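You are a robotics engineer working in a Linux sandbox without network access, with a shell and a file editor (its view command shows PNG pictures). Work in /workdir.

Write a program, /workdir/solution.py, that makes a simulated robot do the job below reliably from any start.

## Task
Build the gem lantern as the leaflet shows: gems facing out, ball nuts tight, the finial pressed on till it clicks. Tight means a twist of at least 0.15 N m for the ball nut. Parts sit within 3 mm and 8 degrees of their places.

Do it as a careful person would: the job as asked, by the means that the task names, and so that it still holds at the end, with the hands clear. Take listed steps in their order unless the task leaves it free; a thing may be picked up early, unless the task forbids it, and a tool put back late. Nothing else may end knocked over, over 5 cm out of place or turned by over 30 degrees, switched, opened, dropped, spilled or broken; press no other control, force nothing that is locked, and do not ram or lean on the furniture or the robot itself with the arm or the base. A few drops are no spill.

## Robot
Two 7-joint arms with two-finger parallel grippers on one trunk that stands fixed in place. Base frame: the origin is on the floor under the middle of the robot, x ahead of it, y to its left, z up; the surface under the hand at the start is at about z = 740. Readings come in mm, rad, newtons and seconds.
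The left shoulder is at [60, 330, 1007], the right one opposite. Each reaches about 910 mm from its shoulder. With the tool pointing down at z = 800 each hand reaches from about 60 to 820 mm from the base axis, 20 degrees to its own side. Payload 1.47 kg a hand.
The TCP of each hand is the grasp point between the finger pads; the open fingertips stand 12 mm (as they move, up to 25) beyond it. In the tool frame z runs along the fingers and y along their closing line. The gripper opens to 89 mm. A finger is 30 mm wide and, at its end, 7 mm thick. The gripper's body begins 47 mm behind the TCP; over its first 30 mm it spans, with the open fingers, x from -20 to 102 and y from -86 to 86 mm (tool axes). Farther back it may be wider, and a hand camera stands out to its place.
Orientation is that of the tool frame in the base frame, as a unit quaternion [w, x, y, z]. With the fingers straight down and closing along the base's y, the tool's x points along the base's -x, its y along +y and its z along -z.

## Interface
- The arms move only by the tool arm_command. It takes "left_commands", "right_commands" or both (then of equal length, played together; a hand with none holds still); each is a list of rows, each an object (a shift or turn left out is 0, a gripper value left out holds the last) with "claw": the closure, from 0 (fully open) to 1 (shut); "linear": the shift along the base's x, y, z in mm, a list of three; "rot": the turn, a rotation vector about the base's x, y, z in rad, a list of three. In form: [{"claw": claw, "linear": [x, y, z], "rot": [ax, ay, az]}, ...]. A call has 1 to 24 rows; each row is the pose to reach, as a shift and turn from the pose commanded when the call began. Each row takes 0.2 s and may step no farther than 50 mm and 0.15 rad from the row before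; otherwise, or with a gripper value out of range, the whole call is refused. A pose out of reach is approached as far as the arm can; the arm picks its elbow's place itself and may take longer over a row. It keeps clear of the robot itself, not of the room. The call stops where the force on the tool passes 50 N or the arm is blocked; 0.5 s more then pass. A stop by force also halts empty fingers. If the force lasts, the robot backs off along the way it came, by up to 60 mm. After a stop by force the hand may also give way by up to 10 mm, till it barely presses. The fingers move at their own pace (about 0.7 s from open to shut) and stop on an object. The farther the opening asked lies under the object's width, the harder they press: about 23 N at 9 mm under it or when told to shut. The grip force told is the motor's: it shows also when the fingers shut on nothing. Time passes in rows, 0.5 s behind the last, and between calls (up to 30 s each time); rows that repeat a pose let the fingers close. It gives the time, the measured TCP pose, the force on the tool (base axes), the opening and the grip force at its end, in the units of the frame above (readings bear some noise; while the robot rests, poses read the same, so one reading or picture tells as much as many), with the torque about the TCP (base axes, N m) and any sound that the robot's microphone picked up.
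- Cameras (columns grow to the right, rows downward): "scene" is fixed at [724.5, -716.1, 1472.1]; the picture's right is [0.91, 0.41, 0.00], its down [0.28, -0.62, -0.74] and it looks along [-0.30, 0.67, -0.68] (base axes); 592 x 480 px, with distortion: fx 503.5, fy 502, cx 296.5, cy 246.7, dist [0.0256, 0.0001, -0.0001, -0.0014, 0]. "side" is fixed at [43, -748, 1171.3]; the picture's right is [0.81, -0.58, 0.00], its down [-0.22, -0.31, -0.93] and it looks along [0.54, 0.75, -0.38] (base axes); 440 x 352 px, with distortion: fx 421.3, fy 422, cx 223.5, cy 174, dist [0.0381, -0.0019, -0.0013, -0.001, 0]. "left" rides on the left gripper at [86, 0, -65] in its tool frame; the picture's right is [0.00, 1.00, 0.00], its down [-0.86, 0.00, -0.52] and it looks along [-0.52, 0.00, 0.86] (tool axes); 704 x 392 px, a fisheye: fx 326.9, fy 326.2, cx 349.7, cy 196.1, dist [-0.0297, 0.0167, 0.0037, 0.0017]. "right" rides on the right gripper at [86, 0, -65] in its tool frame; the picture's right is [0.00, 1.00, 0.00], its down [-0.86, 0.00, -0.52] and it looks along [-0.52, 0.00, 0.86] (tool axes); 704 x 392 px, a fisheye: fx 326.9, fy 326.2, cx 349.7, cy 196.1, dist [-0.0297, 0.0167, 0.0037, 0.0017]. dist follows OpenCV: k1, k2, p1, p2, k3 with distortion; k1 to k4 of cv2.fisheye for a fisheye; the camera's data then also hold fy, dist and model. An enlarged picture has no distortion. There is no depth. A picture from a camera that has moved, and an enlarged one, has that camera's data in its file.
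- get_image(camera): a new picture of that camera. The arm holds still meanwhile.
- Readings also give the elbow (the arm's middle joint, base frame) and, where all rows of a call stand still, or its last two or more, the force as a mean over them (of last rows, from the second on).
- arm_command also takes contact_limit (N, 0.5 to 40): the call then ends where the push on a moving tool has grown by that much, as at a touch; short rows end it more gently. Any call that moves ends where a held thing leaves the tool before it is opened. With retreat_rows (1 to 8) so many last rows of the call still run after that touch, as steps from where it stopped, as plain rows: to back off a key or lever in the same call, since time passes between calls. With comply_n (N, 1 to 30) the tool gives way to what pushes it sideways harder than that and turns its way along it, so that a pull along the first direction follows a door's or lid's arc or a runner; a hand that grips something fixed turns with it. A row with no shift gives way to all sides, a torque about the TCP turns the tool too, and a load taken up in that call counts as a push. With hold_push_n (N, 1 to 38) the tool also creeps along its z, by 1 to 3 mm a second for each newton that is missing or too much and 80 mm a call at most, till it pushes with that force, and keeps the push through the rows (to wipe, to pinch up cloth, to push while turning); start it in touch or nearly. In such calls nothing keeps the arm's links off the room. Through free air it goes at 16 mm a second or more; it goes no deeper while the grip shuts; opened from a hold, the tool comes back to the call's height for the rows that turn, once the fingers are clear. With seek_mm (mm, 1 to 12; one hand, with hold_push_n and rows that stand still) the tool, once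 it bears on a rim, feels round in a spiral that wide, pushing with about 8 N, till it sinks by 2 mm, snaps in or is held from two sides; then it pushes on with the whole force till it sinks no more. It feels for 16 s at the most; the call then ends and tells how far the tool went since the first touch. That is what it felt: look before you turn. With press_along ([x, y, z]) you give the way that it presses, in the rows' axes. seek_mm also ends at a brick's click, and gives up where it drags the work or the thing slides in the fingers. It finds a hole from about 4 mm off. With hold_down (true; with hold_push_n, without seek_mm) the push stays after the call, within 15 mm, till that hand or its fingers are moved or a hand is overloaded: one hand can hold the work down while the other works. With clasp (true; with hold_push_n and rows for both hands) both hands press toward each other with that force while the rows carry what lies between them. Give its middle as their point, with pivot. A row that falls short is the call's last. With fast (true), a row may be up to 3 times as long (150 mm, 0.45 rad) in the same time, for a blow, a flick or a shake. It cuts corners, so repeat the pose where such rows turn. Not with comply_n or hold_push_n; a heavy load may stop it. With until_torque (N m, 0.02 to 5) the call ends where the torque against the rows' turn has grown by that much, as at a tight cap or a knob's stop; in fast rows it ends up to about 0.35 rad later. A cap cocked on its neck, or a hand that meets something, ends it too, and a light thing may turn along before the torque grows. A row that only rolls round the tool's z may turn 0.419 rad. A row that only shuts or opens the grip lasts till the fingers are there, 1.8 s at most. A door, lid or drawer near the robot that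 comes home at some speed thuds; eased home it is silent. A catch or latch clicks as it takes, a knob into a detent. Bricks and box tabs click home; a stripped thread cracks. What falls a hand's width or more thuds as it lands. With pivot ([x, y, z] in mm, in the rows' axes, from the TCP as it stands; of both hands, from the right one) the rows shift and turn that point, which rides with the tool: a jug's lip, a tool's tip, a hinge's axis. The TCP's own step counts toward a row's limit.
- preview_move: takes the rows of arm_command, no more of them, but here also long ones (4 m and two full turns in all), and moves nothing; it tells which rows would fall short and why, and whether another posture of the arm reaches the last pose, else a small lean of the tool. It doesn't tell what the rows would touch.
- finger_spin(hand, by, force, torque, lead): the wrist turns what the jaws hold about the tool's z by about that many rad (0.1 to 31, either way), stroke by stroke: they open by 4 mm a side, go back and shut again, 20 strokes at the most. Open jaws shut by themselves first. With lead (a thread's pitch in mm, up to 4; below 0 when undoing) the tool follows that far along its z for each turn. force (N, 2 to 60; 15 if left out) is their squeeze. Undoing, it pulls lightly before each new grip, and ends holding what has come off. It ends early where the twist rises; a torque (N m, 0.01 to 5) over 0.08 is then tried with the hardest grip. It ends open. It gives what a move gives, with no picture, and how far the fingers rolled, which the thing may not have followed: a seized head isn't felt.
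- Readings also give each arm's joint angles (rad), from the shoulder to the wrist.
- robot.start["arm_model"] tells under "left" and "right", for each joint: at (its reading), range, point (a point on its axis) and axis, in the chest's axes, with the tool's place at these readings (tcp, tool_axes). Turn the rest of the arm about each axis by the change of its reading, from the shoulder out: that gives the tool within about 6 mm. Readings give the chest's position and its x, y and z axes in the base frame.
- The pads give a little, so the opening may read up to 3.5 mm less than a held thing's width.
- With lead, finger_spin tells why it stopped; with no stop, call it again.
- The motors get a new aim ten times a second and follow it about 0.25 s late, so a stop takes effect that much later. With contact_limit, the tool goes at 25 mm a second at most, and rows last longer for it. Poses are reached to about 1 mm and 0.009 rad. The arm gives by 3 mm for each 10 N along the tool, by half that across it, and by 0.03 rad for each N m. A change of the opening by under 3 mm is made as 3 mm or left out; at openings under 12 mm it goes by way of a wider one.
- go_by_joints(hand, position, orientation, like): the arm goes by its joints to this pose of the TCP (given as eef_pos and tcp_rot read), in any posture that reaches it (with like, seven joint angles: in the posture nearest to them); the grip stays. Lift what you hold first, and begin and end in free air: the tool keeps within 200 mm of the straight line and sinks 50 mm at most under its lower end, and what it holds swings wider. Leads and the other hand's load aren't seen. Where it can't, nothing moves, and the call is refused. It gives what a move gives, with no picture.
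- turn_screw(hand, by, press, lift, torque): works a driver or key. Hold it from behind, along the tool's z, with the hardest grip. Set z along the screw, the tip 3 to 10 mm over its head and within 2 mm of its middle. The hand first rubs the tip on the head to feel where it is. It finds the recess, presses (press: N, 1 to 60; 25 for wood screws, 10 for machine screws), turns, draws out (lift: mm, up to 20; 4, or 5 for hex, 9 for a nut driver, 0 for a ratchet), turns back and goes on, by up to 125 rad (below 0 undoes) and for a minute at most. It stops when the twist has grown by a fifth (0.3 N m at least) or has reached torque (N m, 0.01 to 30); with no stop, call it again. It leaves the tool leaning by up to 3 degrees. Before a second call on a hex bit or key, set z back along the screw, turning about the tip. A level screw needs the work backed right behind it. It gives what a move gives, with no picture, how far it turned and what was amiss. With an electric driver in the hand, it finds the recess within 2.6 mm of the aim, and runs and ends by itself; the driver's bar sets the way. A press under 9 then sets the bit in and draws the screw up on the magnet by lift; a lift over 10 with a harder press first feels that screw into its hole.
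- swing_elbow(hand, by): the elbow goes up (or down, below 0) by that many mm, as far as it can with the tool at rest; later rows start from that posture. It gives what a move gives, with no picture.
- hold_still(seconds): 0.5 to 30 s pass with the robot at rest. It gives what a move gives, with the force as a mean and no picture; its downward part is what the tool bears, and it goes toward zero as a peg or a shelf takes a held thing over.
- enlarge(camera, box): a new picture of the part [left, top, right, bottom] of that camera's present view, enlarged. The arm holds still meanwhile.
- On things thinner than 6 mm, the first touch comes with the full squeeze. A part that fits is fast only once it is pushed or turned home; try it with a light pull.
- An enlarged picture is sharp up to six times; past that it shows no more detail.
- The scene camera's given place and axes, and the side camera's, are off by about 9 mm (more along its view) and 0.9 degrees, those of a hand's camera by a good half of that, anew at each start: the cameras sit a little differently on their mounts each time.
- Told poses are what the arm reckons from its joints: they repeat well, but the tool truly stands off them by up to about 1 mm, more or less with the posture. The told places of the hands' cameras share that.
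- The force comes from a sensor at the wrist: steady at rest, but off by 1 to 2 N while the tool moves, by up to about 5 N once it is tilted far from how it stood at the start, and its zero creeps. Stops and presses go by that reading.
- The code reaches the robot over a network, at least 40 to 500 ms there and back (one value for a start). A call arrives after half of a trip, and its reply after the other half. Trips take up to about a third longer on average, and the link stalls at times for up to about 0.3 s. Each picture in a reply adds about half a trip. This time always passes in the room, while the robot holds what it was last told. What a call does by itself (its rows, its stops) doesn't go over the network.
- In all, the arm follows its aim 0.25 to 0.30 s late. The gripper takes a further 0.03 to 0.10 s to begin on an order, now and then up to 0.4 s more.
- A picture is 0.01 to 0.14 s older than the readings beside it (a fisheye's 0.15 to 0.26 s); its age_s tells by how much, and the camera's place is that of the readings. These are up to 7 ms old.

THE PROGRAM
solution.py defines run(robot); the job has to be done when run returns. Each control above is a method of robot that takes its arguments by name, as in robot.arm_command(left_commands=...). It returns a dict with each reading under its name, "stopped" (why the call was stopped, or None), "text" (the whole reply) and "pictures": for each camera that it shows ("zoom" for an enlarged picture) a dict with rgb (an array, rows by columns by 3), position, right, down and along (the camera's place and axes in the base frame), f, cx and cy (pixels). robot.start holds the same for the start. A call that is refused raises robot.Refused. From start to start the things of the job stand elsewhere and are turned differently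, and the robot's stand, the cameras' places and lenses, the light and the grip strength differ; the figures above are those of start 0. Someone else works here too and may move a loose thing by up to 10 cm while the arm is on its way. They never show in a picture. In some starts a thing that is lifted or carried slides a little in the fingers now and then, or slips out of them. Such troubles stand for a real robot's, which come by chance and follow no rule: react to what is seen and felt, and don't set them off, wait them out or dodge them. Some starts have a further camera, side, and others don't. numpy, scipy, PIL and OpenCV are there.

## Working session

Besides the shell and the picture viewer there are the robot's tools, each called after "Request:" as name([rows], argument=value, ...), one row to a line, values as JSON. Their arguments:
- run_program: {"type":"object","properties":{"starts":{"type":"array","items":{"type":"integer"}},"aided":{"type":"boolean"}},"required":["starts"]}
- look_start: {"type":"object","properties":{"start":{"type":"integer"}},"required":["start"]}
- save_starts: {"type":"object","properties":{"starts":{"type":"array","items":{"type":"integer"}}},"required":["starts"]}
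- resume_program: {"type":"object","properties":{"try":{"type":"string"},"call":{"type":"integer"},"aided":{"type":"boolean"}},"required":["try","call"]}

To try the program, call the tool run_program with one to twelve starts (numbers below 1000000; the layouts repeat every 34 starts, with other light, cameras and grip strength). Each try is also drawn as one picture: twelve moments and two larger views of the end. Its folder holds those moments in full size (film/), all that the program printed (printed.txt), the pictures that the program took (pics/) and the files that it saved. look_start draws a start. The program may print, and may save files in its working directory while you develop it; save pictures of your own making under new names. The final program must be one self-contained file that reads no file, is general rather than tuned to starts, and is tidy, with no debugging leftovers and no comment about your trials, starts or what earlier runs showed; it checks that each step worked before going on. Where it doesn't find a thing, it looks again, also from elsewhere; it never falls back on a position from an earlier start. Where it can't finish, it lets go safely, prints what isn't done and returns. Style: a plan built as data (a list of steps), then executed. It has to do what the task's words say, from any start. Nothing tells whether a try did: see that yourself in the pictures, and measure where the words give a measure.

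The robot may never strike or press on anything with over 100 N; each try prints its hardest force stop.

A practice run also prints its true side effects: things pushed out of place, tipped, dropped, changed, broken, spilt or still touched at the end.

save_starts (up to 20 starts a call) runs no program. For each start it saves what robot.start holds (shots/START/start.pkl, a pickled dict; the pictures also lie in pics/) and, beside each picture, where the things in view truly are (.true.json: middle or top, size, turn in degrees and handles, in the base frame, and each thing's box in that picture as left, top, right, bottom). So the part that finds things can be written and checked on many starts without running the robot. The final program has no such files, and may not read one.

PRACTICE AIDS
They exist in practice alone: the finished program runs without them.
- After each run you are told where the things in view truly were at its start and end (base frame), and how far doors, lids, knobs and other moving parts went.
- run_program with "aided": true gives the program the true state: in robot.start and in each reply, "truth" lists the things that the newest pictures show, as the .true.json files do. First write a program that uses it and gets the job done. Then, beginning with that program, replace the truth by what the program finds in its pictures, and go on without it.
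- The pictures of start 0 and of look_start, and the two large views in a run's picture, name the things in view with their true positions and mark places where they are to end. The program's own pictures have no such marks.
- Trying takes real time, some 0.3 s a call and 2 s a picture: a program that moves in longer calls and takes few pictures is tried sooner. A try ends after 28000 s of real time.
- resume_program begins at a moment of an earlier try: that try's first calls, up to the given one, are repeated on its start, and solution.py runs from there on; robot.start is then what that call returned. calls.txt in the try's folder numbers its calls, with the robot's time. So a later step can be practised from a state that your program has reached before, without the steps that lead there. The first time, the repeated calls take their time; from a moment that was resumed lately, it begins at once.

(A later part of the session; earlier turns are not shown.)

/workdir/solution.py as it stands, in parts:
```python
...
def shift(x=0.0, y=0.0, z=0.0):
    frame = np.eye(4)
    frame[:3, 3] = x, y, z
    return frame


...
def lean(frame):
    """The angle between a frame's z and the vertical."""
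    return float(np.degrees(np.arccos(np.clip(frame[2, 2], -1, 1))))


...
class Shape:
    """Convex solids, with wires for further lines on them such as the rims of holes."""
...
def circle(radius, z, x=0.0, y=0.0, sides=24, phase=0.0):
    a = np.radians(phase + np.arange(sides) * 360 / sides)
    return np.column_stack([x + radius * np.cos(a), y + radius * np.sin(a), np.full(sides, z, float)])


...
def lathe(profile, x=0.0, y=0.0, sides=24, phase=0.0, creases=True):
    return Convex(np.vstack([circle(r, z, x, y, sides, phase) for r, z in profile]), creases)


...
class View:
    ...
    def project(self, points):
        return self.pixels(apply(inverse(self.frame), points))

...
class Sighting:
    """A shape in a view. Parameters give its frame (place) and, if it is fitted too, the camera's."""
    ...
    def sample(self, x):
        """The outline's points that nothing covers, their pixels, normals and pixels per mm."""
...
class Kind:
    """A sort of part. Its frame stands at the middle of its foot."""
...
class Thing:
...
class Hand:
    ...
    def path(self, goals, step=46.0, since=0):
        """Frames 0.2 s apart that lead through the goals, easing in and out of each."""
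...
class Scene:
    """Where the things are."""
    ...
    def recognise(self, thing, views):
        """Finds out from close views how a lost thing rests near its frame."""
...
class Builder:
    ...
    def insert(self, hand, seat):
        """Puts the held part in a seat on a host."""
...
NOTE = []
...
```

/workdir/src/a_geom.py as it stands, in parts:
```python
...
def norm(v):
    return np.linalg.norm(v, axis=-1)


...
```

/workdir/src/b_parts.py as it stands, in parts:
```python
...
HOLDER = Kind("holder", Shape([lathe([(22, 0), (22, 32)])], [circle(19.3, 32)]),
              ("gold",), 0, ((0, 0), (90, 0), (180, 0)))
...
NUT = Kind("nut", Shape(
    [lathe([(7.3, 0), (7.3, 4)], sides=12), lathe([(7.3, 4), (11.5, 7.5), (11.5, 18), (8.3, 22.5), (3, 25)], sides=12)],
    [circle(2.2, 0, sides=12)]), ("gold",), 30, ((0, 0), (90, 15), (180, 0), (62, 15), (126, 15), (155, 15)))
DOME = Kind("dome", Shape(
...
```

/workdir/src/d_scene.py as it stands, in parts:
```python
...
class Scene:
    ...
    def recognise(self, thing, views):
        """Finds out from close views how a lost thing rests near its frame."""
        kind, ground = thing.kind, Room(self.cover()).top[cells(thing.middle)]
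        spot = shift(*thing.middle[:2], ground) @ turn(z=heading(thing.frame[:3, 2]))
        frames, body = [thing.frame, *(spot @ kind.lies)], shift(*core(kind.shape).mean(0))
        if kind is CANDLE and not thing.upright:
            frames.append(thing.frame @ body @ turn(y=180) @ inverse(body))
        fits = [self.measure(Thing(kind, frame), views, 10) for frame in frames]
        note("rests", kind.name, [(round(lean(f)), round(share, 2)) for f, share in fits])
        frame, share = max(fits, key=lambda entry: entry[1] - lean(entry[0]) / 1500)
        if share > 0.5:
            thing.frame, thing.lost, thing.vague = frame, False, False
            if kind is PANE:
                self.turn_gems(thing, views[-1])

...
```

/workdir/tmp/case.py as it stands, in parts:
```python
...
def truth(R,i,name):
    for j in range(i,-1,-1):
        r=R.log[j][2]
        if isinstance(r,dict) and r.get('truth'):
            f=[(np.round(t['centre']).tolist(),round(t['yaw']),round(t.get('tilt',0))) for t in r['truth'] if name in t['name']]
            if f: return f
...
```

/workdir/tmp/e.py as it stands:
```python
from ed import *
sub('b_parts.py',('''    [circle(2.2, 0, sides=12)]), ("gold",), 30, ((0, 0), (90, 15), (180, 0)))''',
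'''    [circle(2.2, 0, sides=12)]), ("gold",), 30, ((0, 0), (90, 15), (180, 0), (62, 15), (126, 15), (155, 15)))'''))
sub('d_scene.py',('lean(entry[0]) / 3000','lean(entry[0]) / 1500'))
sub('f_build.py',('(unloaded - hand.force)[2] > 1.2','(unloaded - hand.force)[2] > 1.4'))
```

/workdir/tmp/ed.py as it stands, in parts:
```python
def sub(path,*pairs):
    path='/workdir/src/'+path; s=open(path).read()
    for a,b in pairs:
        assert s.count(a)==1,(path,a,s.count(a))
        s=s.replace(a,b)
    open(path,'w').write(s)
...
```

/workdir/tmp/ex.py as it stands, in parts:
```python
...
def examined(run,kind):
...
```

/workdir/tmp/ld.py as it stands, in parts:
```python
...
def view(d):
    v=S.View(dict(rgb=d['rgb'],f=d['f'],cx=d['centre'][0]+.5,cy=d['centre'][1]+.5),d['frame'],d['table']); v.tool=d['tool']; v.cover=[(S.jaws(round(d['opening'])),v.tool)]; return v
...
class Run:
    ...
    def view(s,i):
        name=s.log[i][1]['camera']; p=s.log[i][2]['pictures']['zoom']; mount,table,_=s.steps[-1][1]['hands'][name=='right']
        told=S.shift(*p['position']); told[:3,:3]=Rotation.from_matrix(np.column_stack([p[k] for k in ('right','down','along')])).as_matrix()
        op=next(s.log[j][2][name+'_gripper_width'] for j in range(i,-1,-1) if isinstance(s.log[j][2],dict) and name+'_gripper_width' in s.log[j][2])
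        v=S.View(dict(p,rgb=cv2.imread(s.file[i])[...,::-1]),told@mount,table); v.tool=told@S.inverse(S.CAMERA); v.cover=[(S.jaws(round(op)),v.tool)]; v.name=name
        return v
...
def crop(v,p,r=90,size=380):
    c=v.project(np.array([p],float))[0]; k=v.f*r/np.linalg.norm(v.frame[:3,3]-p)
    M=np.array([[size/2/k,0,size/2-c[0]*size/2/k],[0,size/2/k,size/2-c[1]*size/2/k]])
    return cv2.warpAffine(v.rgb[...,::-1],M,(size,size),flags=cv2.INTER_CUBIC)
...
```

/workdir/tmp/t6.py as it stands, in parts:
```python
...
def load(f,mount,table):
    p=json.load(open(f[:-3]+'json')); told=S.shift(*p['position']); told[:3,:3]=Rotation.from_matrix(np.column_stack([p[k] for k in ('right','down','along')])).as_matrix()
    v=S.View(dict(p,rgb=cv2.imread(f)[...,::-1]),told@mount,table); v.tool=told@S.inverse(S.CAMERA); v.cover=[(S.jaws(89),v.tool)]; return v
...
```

```bash
cd /workdir/tmp && cat > exsave.py <<'E'
from ex import *
import pickle,cv2
out=[];ims=[]
for run in "030_start185 030_start187 030_start189 030_start193 030_start198 031_start206 032_start240 034_start245 034_start249 034_start256 034_start264 034_start269 035_start309 035_start321 036_start341 036_start372".split():
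    try:
        for R,j,sc,th,vs,p,old in examined(run,S.NUT):
            tr=[t for t in truth(R,j,'nut') or [] if np.linalg.norm(np.array(t[0])-p)<25]
            out.append(dict(run=run,p=p,tr=tr,old=old,cover=[(t.kind.name,t.frame) for t in sc.things if t.known],views=[dict(rgb=v.rgb,f=v.f,centre=v.centre,frame=v.frame,table=v.table,tool=v.tool,opening=89) for v in vs]))
            im=np.hstack([crop(v,p,20,180) for v in vs]); cv2.putText(im,f'{len(out)-1} {run[:3]}_{run[-3:]} {tr[0][2] if tr else ""}',(3,14),0,.5,(0,0,255),1); ims.append(im)
            print(len(out)-1,run,p.round(),tr)
    except Exception as e: print(run,'ERR',repr(e))
pickle.dump(out,open('nutcases.pkl','wb'))
while len(ims)%4: ims.append(ims[0]*0)
cv2.imwrite('nutcases.png',np.vstack([np.hstack(ims[i:i+4]) for i in range(0,len(ims),4)]))
E
time python3 exsave.py
```

```text
0 030_start185 [559.  82. 752.] []
1 030_start187 [730.  28. 751.] []
2 030_start187 [420. -90. 752.] []
3 030_start189 [627. -32. 751.] []
4 030_start189 [432.   6. 751.] []
5 030_start189 [449. -74. 752.] []
6 030_start193 [ 618. -450.  752.] []
7 030_start198 [623. 105. 752.] []
8 030_start198 [ 662. -124.  752.] []
9 030_start198 [ 771. -194.  751.] []
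10 030_start198 [420. -30. 752.] []
11 031_start206 [423. 101. 752.] []
12 032_start240 [501.   4. 751.] [([501.0, 5.0, 752.0], 169, 90)]
13 032_start240 [421.  45. 751.] [([422.0, 46.0, 752.0], 0, 90)]
14 032_start240 [432. -68. 752.] [([432.0, -67.0, 752.0], 60, 0)]
15 034_start245 [517.  91. 752.] [([516.0, 92.0, 752.0], 162, 0)]
16 034_start245 [463.  92. 752.] [([461.0, 92.0, 752.0], 7, 0)]
17 034_start245 [ 650. -273.  752.] []
18 034_start245 [ 654. -135.  752.] [([654.0, -134.0, 752.0], 162, 0)]
19 034_start249 [ 419. -139.  752.] [([419.0, -139.0, 752.0], -173, 0)]
20 034_start249 [ 444. -193.  752.] [([444.0, -193.0, 752.0], -172, 0)]
21 034_start249 [499.  24. 751.] [([501.0, 25.0, 752.0], -39, 90)]
22 034_start249 [423. -25. 751.] [([424.0, -23.0, 751.0], 1, 90)]
23 034_start249 [508. -35. 752.] [([508.0, -35.0, 752.0], -90, 0)]
24 034_start256 [633.   9. 752.] [([633.0, 9.0, 752.0], 57, 0)]
25 034_start256 [ 690. -251.  752.] [([690.0, -251.0, 752.0], 85, 0)]
26 034_start256 [ 665. -122.  752.] []
27 034_start256 [ 590. -139.  752.] []
28 034_start256 [735. 111. 752.] [([735.0, 111.0, 752.0], -173, 0)]
29 034_start256 [736. 109. 752.] [([736.0, 109.0, 752.0], -166, 0)]
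30 034_start264 [ 592. -143.  752.] [([592.0, -145.0, 752.0], 135, 0)]
31 034_start264 [ 666. -354.  752.] [([666.0, -355.0, 752.0], -3, 0)]
32 034_start264 [ 704. -137.  752.] []
33 034_start264 [758. 145. 751.] [([759.0, 145.0, 752.0], 165, 90)]
34 034_start264 [751.  91. 752.] [([752.0, 93.0, 751.0], -157, 90)]
35 034_start264 [751.  92. 751.] [([752.0, 92.0, 751.0], -158, 90)]
36 034_start264 [739.  52. 751.] [([740.0, 52.0, 751.0], -140, 90)]
37 034_start264 [ 536. -162.  751.] [([537.0, -145.0, 752.0], -91, 90)]
38 034_start264 [ 536. -144.  751.] [([537.0, -145.0, 752.0], -91, 90)]
39 034_start264 [ 455. -176.  752.] [([455.0, -177.0, 752.0], -110, 0)]
40 034_start269 [ 577. -242.  752.] [([576.0, -242.0, 752.0], 177, 0)]
41 034_start269 [ 571. -310.  752.] []
42 034_start269 [757. -97. 751.] [([758.0, -97.0, 753.0], -49, 158)]
43 034_start269 [ 477. -162.  752.] [([477.0, -163.0, 753.0], -84, 158)]
44 034_start269 [ 848. -105.  752.] [([848.0, -106.0, 752.0], -71, 180)]
45 034_start269 [848. -92. 752.] [([847.0, -92.0, 753.0], -35, 125)]
46 034_start269 [751. -84. 751.] [([751.0, -85.0, 752.0], -147, 90)]
47 034_start269 [ 476. -154.  751.] [([475.0, -154.0, 751.0], -90, 90)]
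48 034_start269 [ 567. -142.  752.] [([566.0, -142.0, 752.0], -15, 0)]
49 035_start309 [ 485. -201.  752.] []
50 035_start309 [ 642. -171.  752.] []
51 035_start309 [ 397. -309.  752.] []
52 035_start309 [ 663. -219.  752.] []
53 035_start321 [629.  13. 752.] []
54 035_start321 [ 569. -321.  752.] []
55 035_start321 [ 728. -200.  752.] []
56 035_start321 [831. -89. 752.] []
57 036_start341 [ 790. -131.  751.] []
58 036_start341 [ 778. -111.  752.] []
59 036_start372 [ 602. -326.  752.] []
real	0m11.614s
user	0m10.512s
sys	0m1.141s
```

View /workdir/tmp/nutcases.png

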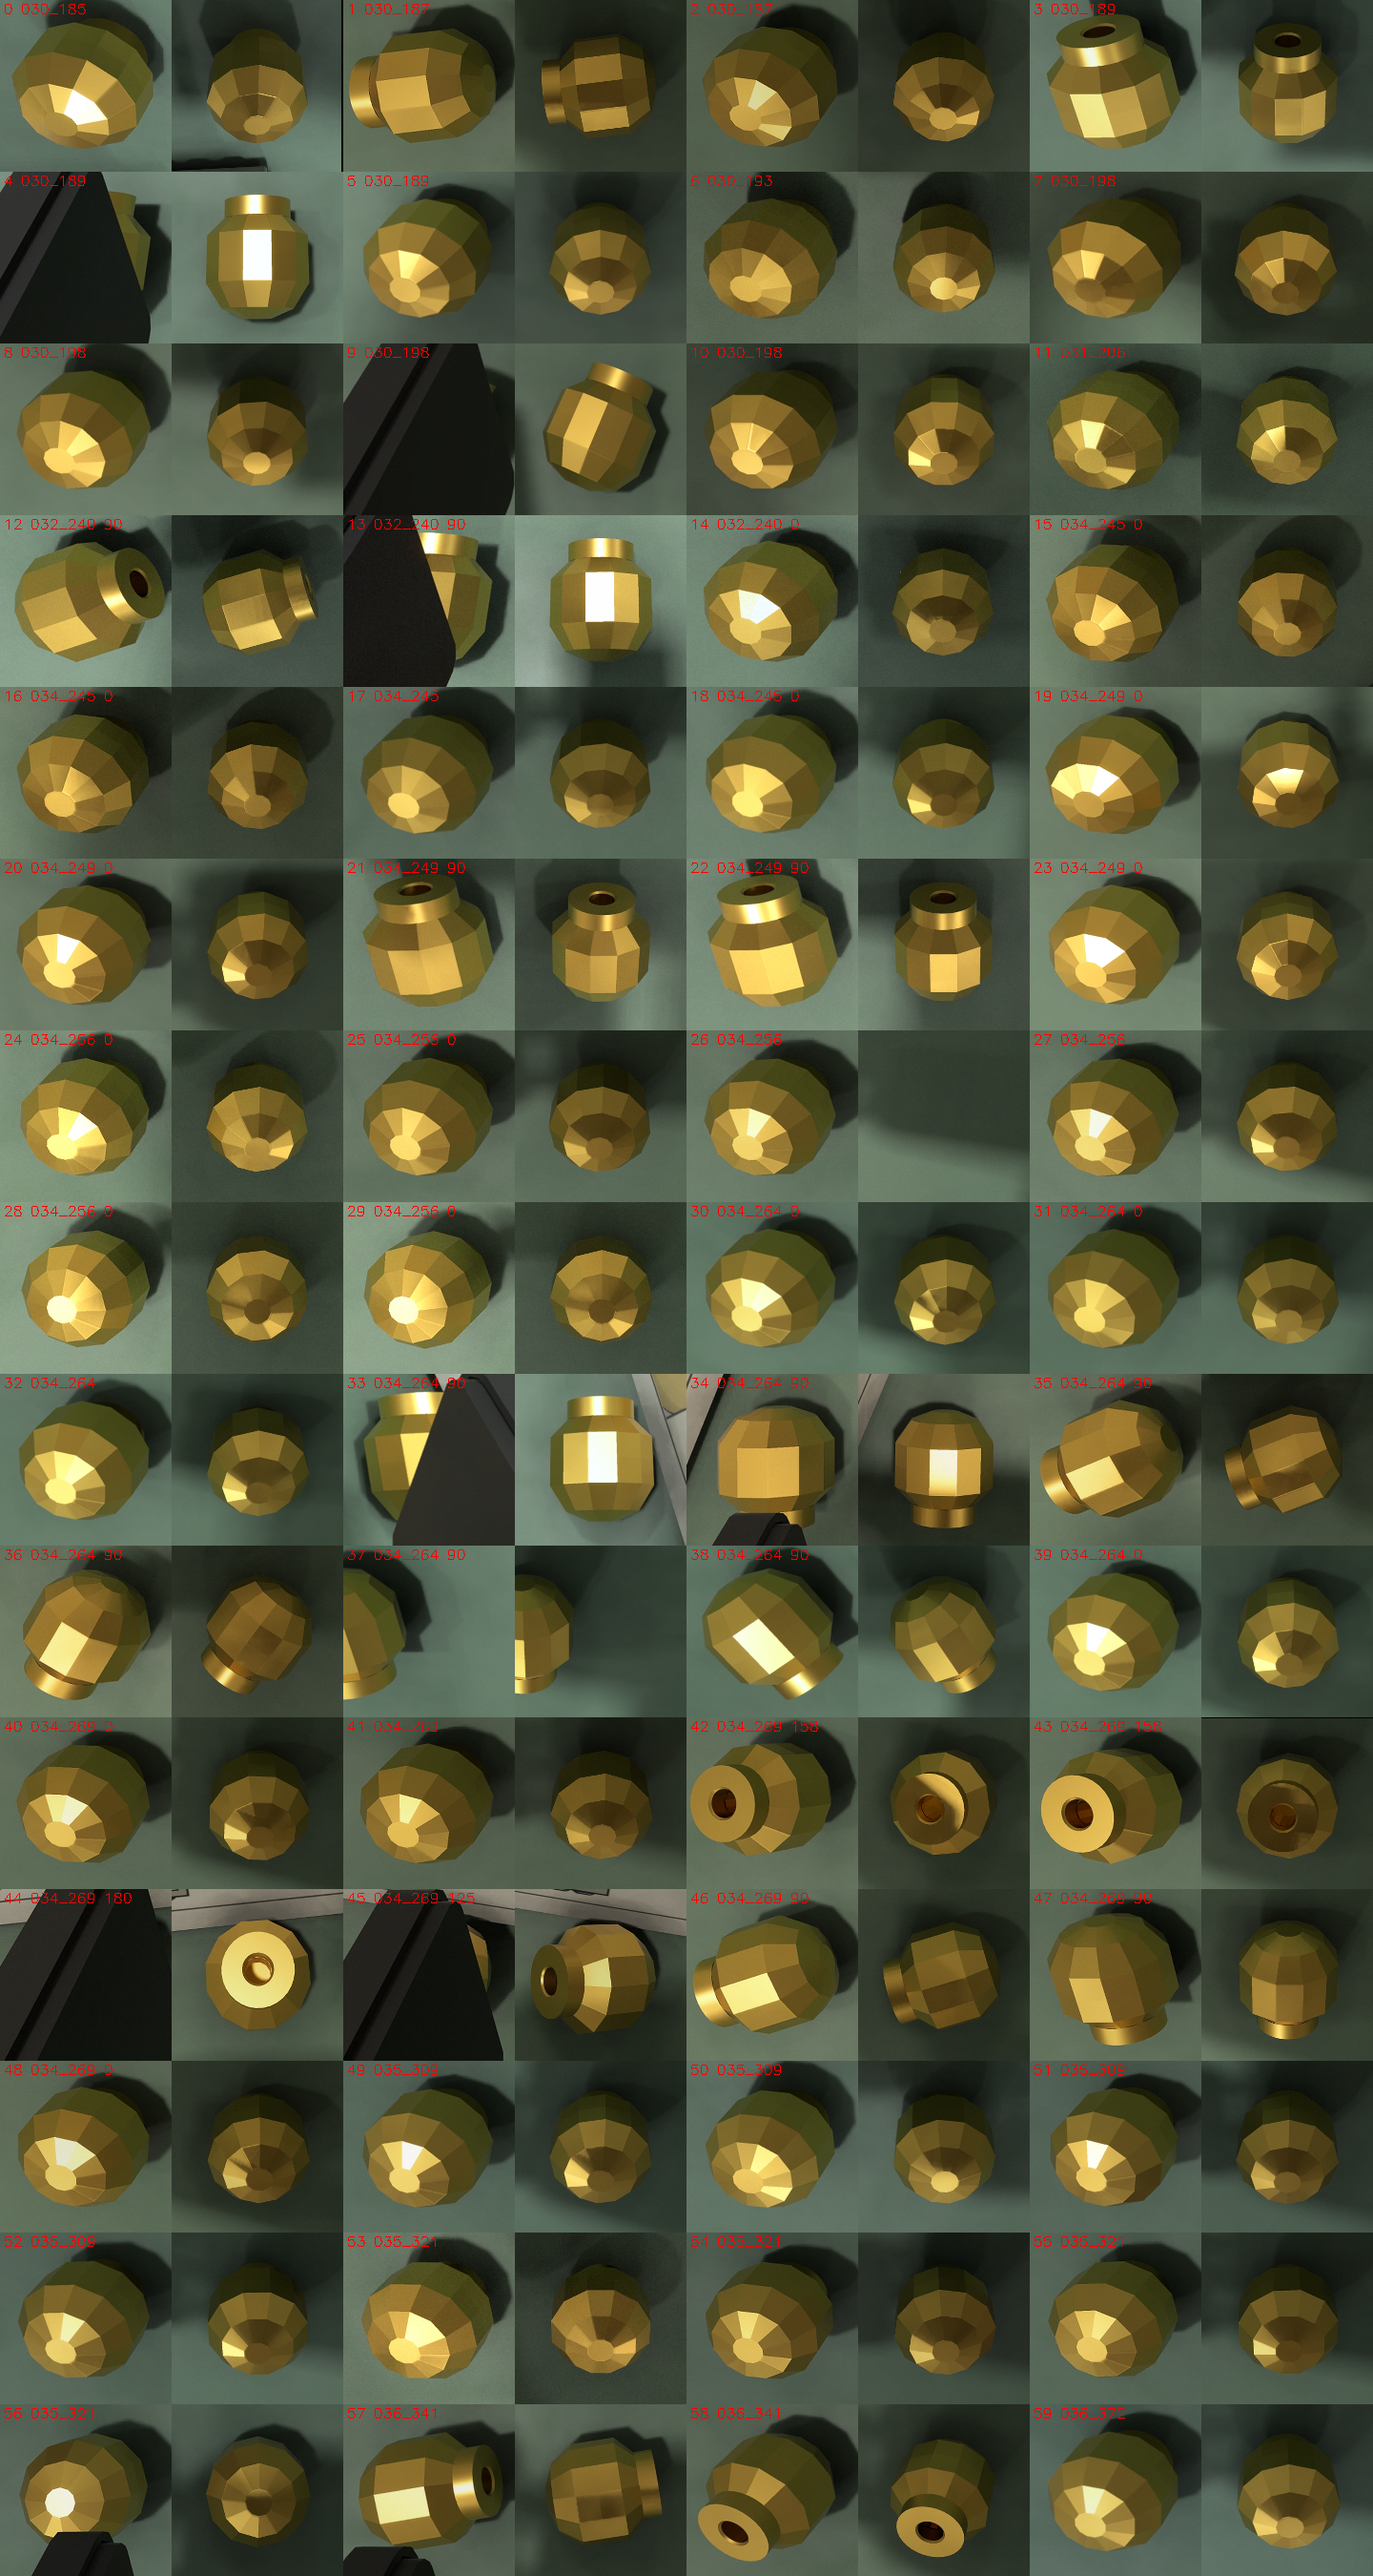

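```bash
cd /workdir/tmp && cat > nc.py <<'E'
import sys,pickle,re,time,numpy as np
sys.path.insert(0,'/workdir')
import solution as S
from ld import view
C=pickle.load(open('/workdir/tmp/nutcases.pkl','rb'))
LAB={1:90,3:90,4:90,9:90,57:90,58:158}
def label(i): return LAB.get(i, C[i]['tr'][0][2] if C[i]['tr'] else 0)
KINDS={k.name:k for k in [*S.STOCK,S.POST,S.PANE]}
def run(i,kind):
    c=C[i]; sc=S.Scene([np.array([60,330,1007.]),np.array([60,-330,1007.])])
    sc.things=[S.Thing(KINDS[n],f) for n,f in c['cover']]
    th=S.Thing(kind,S.shift(c['p'][0],c['p'][1],740),lost=True); sc.things.append(th)
    vs=[view(v) for v in c['views']]; S.NOTE.clear(); t0=time.time(); sc.recognise(th,vs)
    v=[(int(a),float(b)) for a,b in re.findall(r'\((\d+), \(?([\d.]+)\)',S.NOTE[-1])]
    print(i,label(i),{t:max(s for a,s in v if a==t) for t in sorted({a for a,s in v})},'->',round(S.lean(th.frame)),th.lost,'' if abs(S.lean(th.frame)-label(i))<10 else 'WRONG',round(time.time()-t0,1),flush=True)
    return th,vs
if __name__=='__main__':
    for i in sys.argv[1:]: run(int(i),S.NUT)
E
cat > t1.py <<'E'
from nc import *
import cv2
from solution import *
K=Kind("nut", Shape(
    [lathe([(7.3, 0), (7.3, 4)]), lathe([(7.3, 4), (11.5, 7.5), (11.5, 18), (8.3, 22.5), (3, 25)], sides=12)],
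    [circle(2.7, 0, sides=12)]), ("gold",), 30, ((0, 0), (90, 15), (180, 0), (62, 15), (125, 15), (158, 15)))
ims=[]
from ld import crop
for i in map(int,sys.argv[2:]):
    th,vs=run(i,K); row=[]
    for v in vs:
        p=th.middle; c=v.project(np.array([p]))[0]; k=v.f*18/np.linalg.norm(v.frame[:3,3]-p); im=crop(v,p,18,340)
        for q in Sighting(v,K.shape,lambda x:th.frame).sample(None)[1]:
            q=(q-c)*170/k+170; cv2.circle(im,(int(q[0]*16),int(q[1]*16)),14,(0,0,255),-1,cv2.LINE_AA,4)
        row.append(im)
    ims.append(np.hstack(row))
cv2.imwrite(sys.argv[1],np.vstack([np.hstack(ims[i:i+2]) for i in range(0,len(ims),2)]))
E
OMP_NUM_THREADS=1 python3 t1.py a.png 42 43 44 45 58 56 12 0
```

```text
Traceback (most recent call last):
  File "/workdir/tmp/t1.py", line 10, in <module>
    th,vs=run(i,K); row=[]
          ~~~^^^^^
TypeError: run() takes 1 positional argument but 2 were given
```

View /workdir/tmp/a.png

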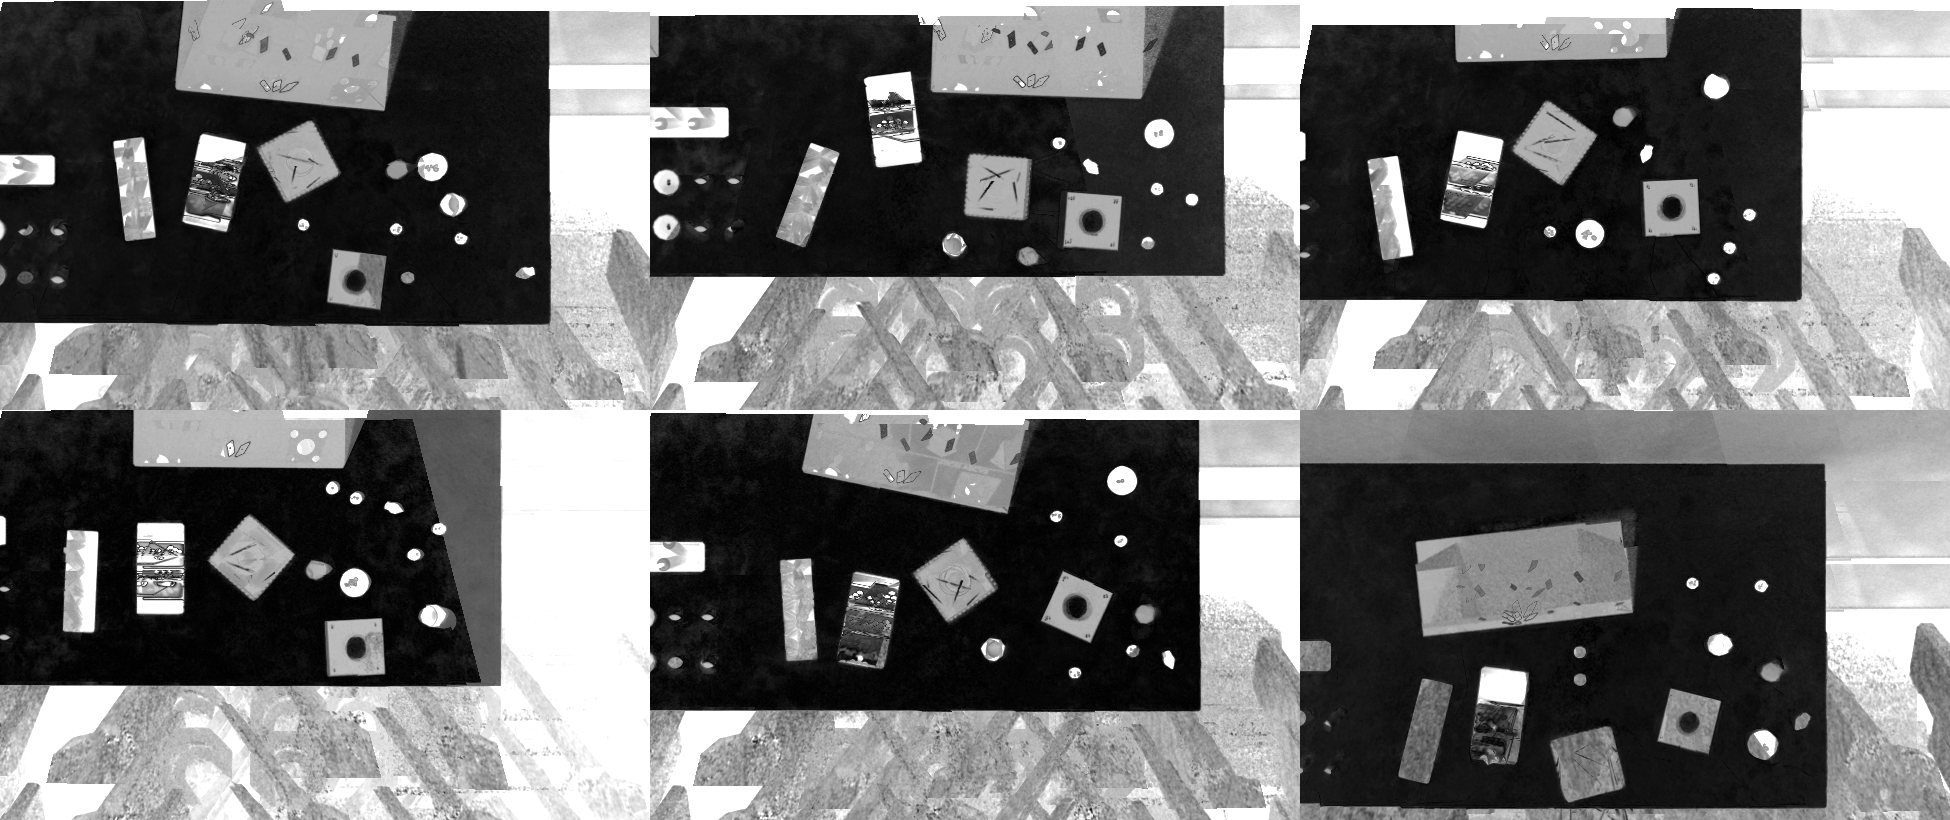

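```bash
cd /workdir/tmp && sed -i 's/def run(i,kind)/def runcase(i,kind)/; s/: run(int(i)/: runcase(int(i)/' nc.py && sed -i 's/th,vs=run(i,K)/th,vs=runcase(i,K)/' t1.py && OMP_NUM_THREADS=1 python3 t1.py nutfit.png 42 43 44 45 58 56 12 0
```

```text
42 158 {0: 0.61, 62: 0.65, 90: 0.62, 125: 0.49, 158: 0.93, 180: 0.52} -> 158 False  10.1
43 158 {0: 0.62, 62: 0.61, 90: 0.6, 125: 0.58, 158: 0.94, 180: 0.53} -> 158 False  8.3
44 180 {0: 0.96, 62: 0.6, 90: 0.65, 125: 0.5, 158: 0.56, 180: 0.97} -> 0 False WRONG 4.7
45 125 {0: 0.72, 62: 0.73, 90: 0.69, 125: 0.97, 158: 0.66, 180: 0.51} -> 125 False  4.9
58 158 {0: 0.69, 62: 0.54, 90: 0.62, 125: 0.49, 158: 0.99, 180: 0.49} -> 158 False  5.8
56 0 {0: 0.93, 62: 0.67, 90: 0.54, 125: 0.5, 158: 0.5, 180: 0.75} -> 0 False  5.2
12 90 {0: 0.61, 62: 0.7, 90: 0.92, 125: 0.67, 158: 0.62, 180: 0.48} -> 90 False  5.6
0 0 {0: 0.85, 62: 0.72, 90: 0.59, 125: 0.52, 158: 0.49, 180: 0.51} -> 0 False  6.7
```

View /workdir/tmp/nutfit.png

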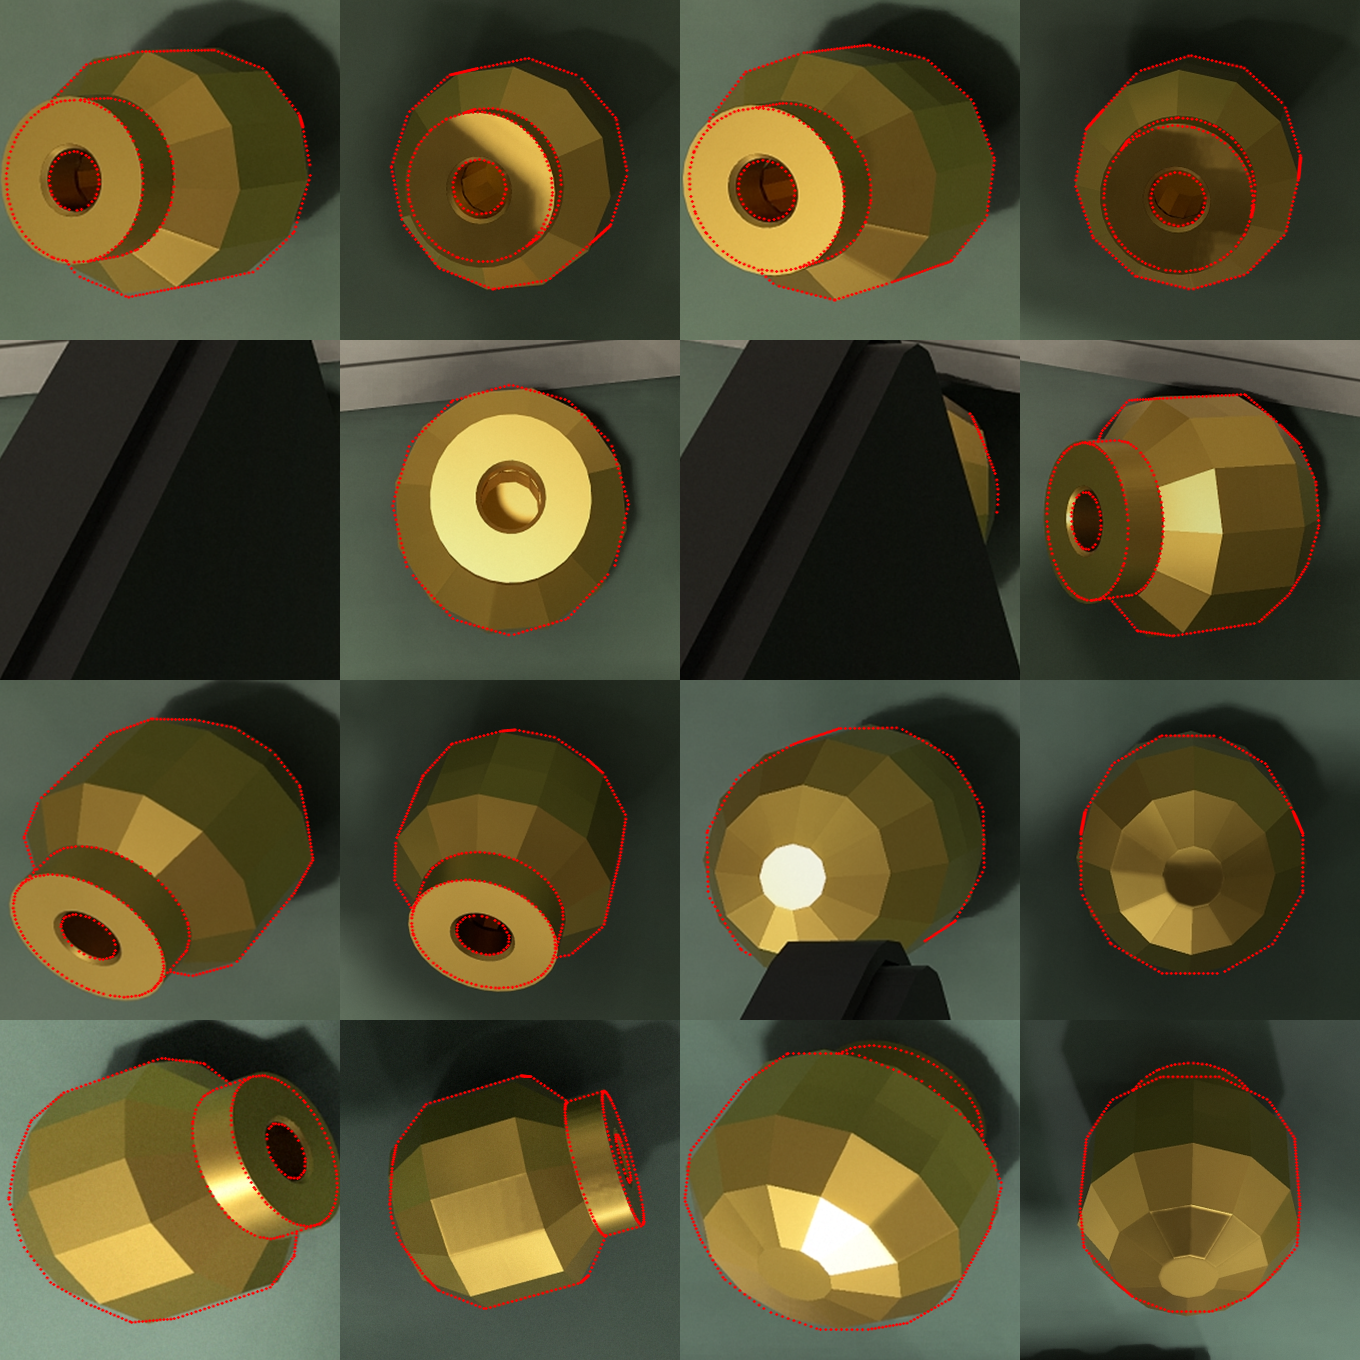

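```bash
cd /workdir/tmp && python3 - <<'E'
from ed import *
sub('b_parts.py',
('''    [lathe([(7.3, 0), (7.3, 4)], sides=12), lathe([(7.3, 4), (11.5, 7.5), (11.5, 18), (8.3, 22.5), (3, 25)], sides=12)],
    [circle(2.2, 0, sides=12)]), ("gold",), 30, ((0, 0), (90, 15), (180, 0), (62, 15), (126, 15), (155, 15)))''',
'''    [lathe([(7.4, 0), (7.4, 4)]), lathe([(7.4, 4), (11.5, 7.5), (11.5, 18), (8.3, 22.5), (3, 25)], sides=12)],
    [circle(2.7, 0, sides=12)]), ("gold",), 30, ((0, 0), (90, 15), (180, 0), (62, 15), (125, 15), (158, 15)))'''))
sub('d_scene.py',
('''        frame, share = max(fits, key=lambda entry: entry[1] - lean(entry[0]) / 1500)
''','''        # Upside down, the holder shows only lines that it shows upright too; with a nut it is the other way round.
        doubt = {HOLDER: 0.12, NUT: 0.0}.get(kind, 0.06)
        frame, share = max(fits, key=lambda entry: entry[1] - doubt * lean(entry[0]) / 180)
'''))
E
cd .. && ./mk.sh && cd tmp && (OMP_NUM_THREADS=1 python3 nc.py $(seq 0 29) > nc1.txt & OMP_NUM_THREADS=1 python3 nc.py $(seq 30 59) > nc2.txt; wait; cat nc1.txt nc2.txt)
```

```text
0 0 {0: 0.89, 62: 0.72, 90: 0.58, 125: 0.54, 158: 0.47, 180: 0.51} -> 0 False  10.3
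1 90 {0: 0.57, 62: 0.67, 90: 0.95, 125: 0.55, 158: 0.54, 180: 0.43} -> 90 False  7.9
2 0 {0: 0.97, 62: 0.69, 90: 0.57, 125: 0.6, 158: 0.55, 180: 0.71} -> 0 False  6.9
3 90 {0: 0.62, 62: 0.69, 90: 0.98, 125: 0.57, 158: 0.44, 180: 0.34} -> 90 False  7.1
4 90 {0: 0.65, 62: 0.59, 90: 0.94, 125: 0.57, 158: 0.55, 180: 0.42} -> 90 False  7.1
5 0 {0: 0.97, 62: 0.69, 90: 0.52, 125: 0.51, 158: 0.47, 180: 0.69} -> 0 False  10.7
6 0 {0: 0.99, 62: 0.79, 90: 0.69, 125: 0.72, 158: 0.66, 180: 0.74} -> 0 False  10.7
7 0 {0: 0.87, 62: 0.77, 90: 0.63, 125: 0.64, 158: 0.56, 180: 0.67} -> 0 False  7.5
8 0 {0: 0.95, 62: 0.71, 90: 0.5, 125: 0.52, 158: 0.48, 180: 0.63} -> 0 False  6.9
9 90 {0: 0.78, 62: 0.6, 90: 0.93, 125: 0.57, 158: 0.52, 180: 0.43} -> 90 False  5.3
10 0 {0: 0.98, 62: 0.71, 90: 0.58, 125: 0.6, 158: 0.55, 180: 0.7} -> 0 False  6.8
11 0 {0: 0.96, 62: 0.75, 90: 0.67, 125: 0.73, 158: 0.67, 180: 0.73} -> 0 False  6.4
12 90 {0: 0.63, 62: 0.68, 90: 0.94, 125: 0.65, 158: 0.63, 180: 0.47} -> 90 False  6.5
13 90 {0: 0.7, 62: 0.54, 90: 0.93, 125: 0.62, 158: 0.54, 180: 0.52} -> 90 False  6.0
14 0 {0: 0.98, 62: 0.76, 90: 0.69, 125: 0.69, 158: 0.7, 180: 0.77} -> 0 False  6.6
15 0 {0: 0.93, 62: 0.74, 90: 0.66, 125: 0.69, 158: 0.67, 180: 0.69} -> 0 False  9.3
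16 0 {0: 0.98, 62: 0.77, 90: 0.67, 125: 0.71, 158: 0.63, 180: 0.71} -> 0 False  10.4
17 0 {0: 0.92, 62: 0.71, 90: 0.61, 125: 0.62, 158: 0.58, 180: 0.7} -> 0 False  10.2
18 0 {0: 0.86, 62: 0.71, 90: 0.63, 125: 0.58, 158: 0.55, 180: 0.69} -> 0 False  10.4
19 0 {0: 0.95, 62: 0.65, 90: 0.51, 125: 0.55, 158: 0.46, 180: 0.69} -> 0 False  10.2
20 0 {0: 0.99, 62: 0.73, 90: 0.5, 125: 0.55, 158: 0.53, 180: 0.69} -> 0 False  10.3
21 90 {0: 0.6, 62: 0.66, 90: 0.98, 125: 0.62, 158: 0.49, 180: 0.41} -> 90 False  7.5
22 90 {0: 0.58, 62: 0.65, 90: 0.97, 125: 0.63, 158: 0.49, 180: 0.46} -> 90 False  6.5
23 0 {0: 0.98, 62: 0.74, 90: 0.52, 125: 0.55, 158: 0.48, 180: 0.71} -> 0 False  6.6
24 0 {0: 0.94, 62: 0.76, 90: 0.65, 125: 0.68, 158: 0.62, 180: 0.74} -> 0 False  10.6
25 0 {0: 0.92, 62: 0.76, 90: 0.65, 125: 0.61, 158: 0.59, 180: 0.73} -> 0 False  10.3
26 0 {0: 0.52, 62: 0.39, 90: 0.31, 125: 0.34, 158: 0.27, 180: 0.35} -> 0 False  9.0
27 0 {0: 0.98, 62: 0.7, 90: 0.6, 125: 0.61, 158: 0.56, 180: 0.68} -> 0 False  6.9
28 0 {0: 0.82, 62: 0.74, 90: 0.66, 125: 0.75, 158: 0.63, 180: 0.79} -> 0 False  7.0
29 0 {0: 0.89, 62: 0.76, 90: 0.64, 125: 0.71, 158: 0.67, 180: 0.8} -> 0 False  6.5
30 0 {0: 0.93, 62: 0.7, 90: 0.51, 125: 0.51, 158: 0.48, 180: 0.65} -> 0 False  10.3
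31 0 {0: 1.0, 62: 0.71, 90: 0.57, 125: 0.54, 158: 0.47, 180: 0.68} -> 0 False  6.6
32 0 {0: 0.93, 62: 0.7, 90: 0.53, 125: 0.52, 158: 0.49, 180: 0.66} -> 0 False  7.4
33 90 {0: 0.61, 62: 0.54, 90: 0.89, 125: 0.47, 158: 0.41, 180: 0.41} -> 90 False  8.5
34 90 {0: 0.73, 62: 0.62, 90: 0.96, 125: 0.67, 158: 0.55, 180: 0.42} -> 90 False  9.7
35 90 {0: 0.56, 62: 0.64, 90: 0.92, 125: 0.56, 158: 0.58, 180: 0.45} -> 90 False  8.1
36 90 {0: 0.67, 62: 0.65, 90: 0.99, 125: 0.6, 158: 0.57, 180: 0.52} -> 90 False  8.4
37 90 {0: 0.32, 62: 0.37, 90: 0.34, 125: 0.26, 158: 0.37, 180: 0.23} -> 0 True WRONG 9.8
38 90 {0: 0.51, 62: 0.6, 90: 0.97, 125: 0.53, 158: 0.48, 180: 0.35} -> 90 False  10.5
39 0 {0: 0.98, 62: 0.67, 90: 0.49, 125: 0.49, 158: 0.48, 180: 0.64} -> 0 False  11.0
40 0 {0: 0.96, 62: 0.73, 90: 0.56, 125: 0.59, 158: 0.54, 180: 0.7} -> 0 False  10.8
41 0 {0: 1.0, 62: 0.72, 90: 0.58, 125: 0.61, 158: 0.57, 180: 0.72} -> 0 False  10.7
42 158 {0: 0.6, 62: 0.59, 90: 0.6, 125: 0.5, 158: 0.99, 180: 0.5} -> 158 False  10.4
43 158 {0: 0.63, 62: 0.62, 90: 0.57, 125: 0.56, 158: 0.99, 180: 0.51} -> 158 False  8.2
44 180 {0: 0.96, 62: 0.6, 90: 0.64, 125: 0.49, 158: 0.53, 180: 0.98} -> 180 False  6.4
45 125 {0: 0.76, 62: 0.75, 90: 0.71, 125: 0.98, 158: 0.67, 180: 0.52} -> 125 False  7.5
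46 90 {0: 0.66, 62: 0.72, 90: 0.97, 125: 0.55, 158: 0.57, 180: 0.47} -> 90 False  8.7
47 90 {0: 0.6, 62: 0.65, 90: 0.98, 125: 0.6, 158: 0.54, 180: 0.46} -> 90 False  8.5
48 0 {0: 0.96, 62: 0.75, 90: 0.59, 125: 0.61, 158: 0.57, 180: 0.69} -> 0 False  8.5
49 0 {0: 0.86, 62: 0.71, 90: 0.55, 125: 0.56, 158: 0.49, 180: 0.67} -> 0 False  8.4
50 0 {0: 0.95, 62: 0.7, 90: 0.57, 125: 0.6, 158: 0.48, 180: 0.59} -> 0 False  8.4
51 0 {0: 0.99, 62: 0.69, 90: 0.56, 125: 0.55, 158: 0.5, 180: 0.69} -> 0 False  8.8
52 0 {0: 1.0, 62: 0.72, 90: 0.54, 125: 0.56, 158: 0.48, 180: 0.68} -> 0 False  8.7
53 0 {0: 0.93, 62: 0.77, 90: 0.68, 125: 0.7, 158: 0.69, 180: 0.7} -> 0 False  8.5
54 0 {0: 0.97, 62: 0.69, 90: 0.49, 125: 0.55, 158: 0.51, 180: 0.63} -> 0 False  8.3
55 0 {0: 1.0, 62: 0.72, 90: 0.52, 125: 0.55, 158: 0.48, 180: 0.69} -> 0 False  8.7
56 0 {0: 0.93, 62: 0.65, 90: 0.57, 125: 0.48, 158: 0.53, 180: 0.77} -> 0 False  8.6
57 90 {0: 0.6, 62: 0.66, 90: 0.94, 125: 0.6, 158: 0.46, 180: 0.4} -> 90 False  8.4
58 158 {0: 0.7, 62: 0.55, 90: 0.63, 125: 0.5, 158: 0.99, 180: 0.49} -> 158 False  8.4
59 0 {0: 0.99, 62: 0.66, 90: 0.49, 125: 0.5, 158: 0.46, 180: 0.64} -> 0 False  7.6
```

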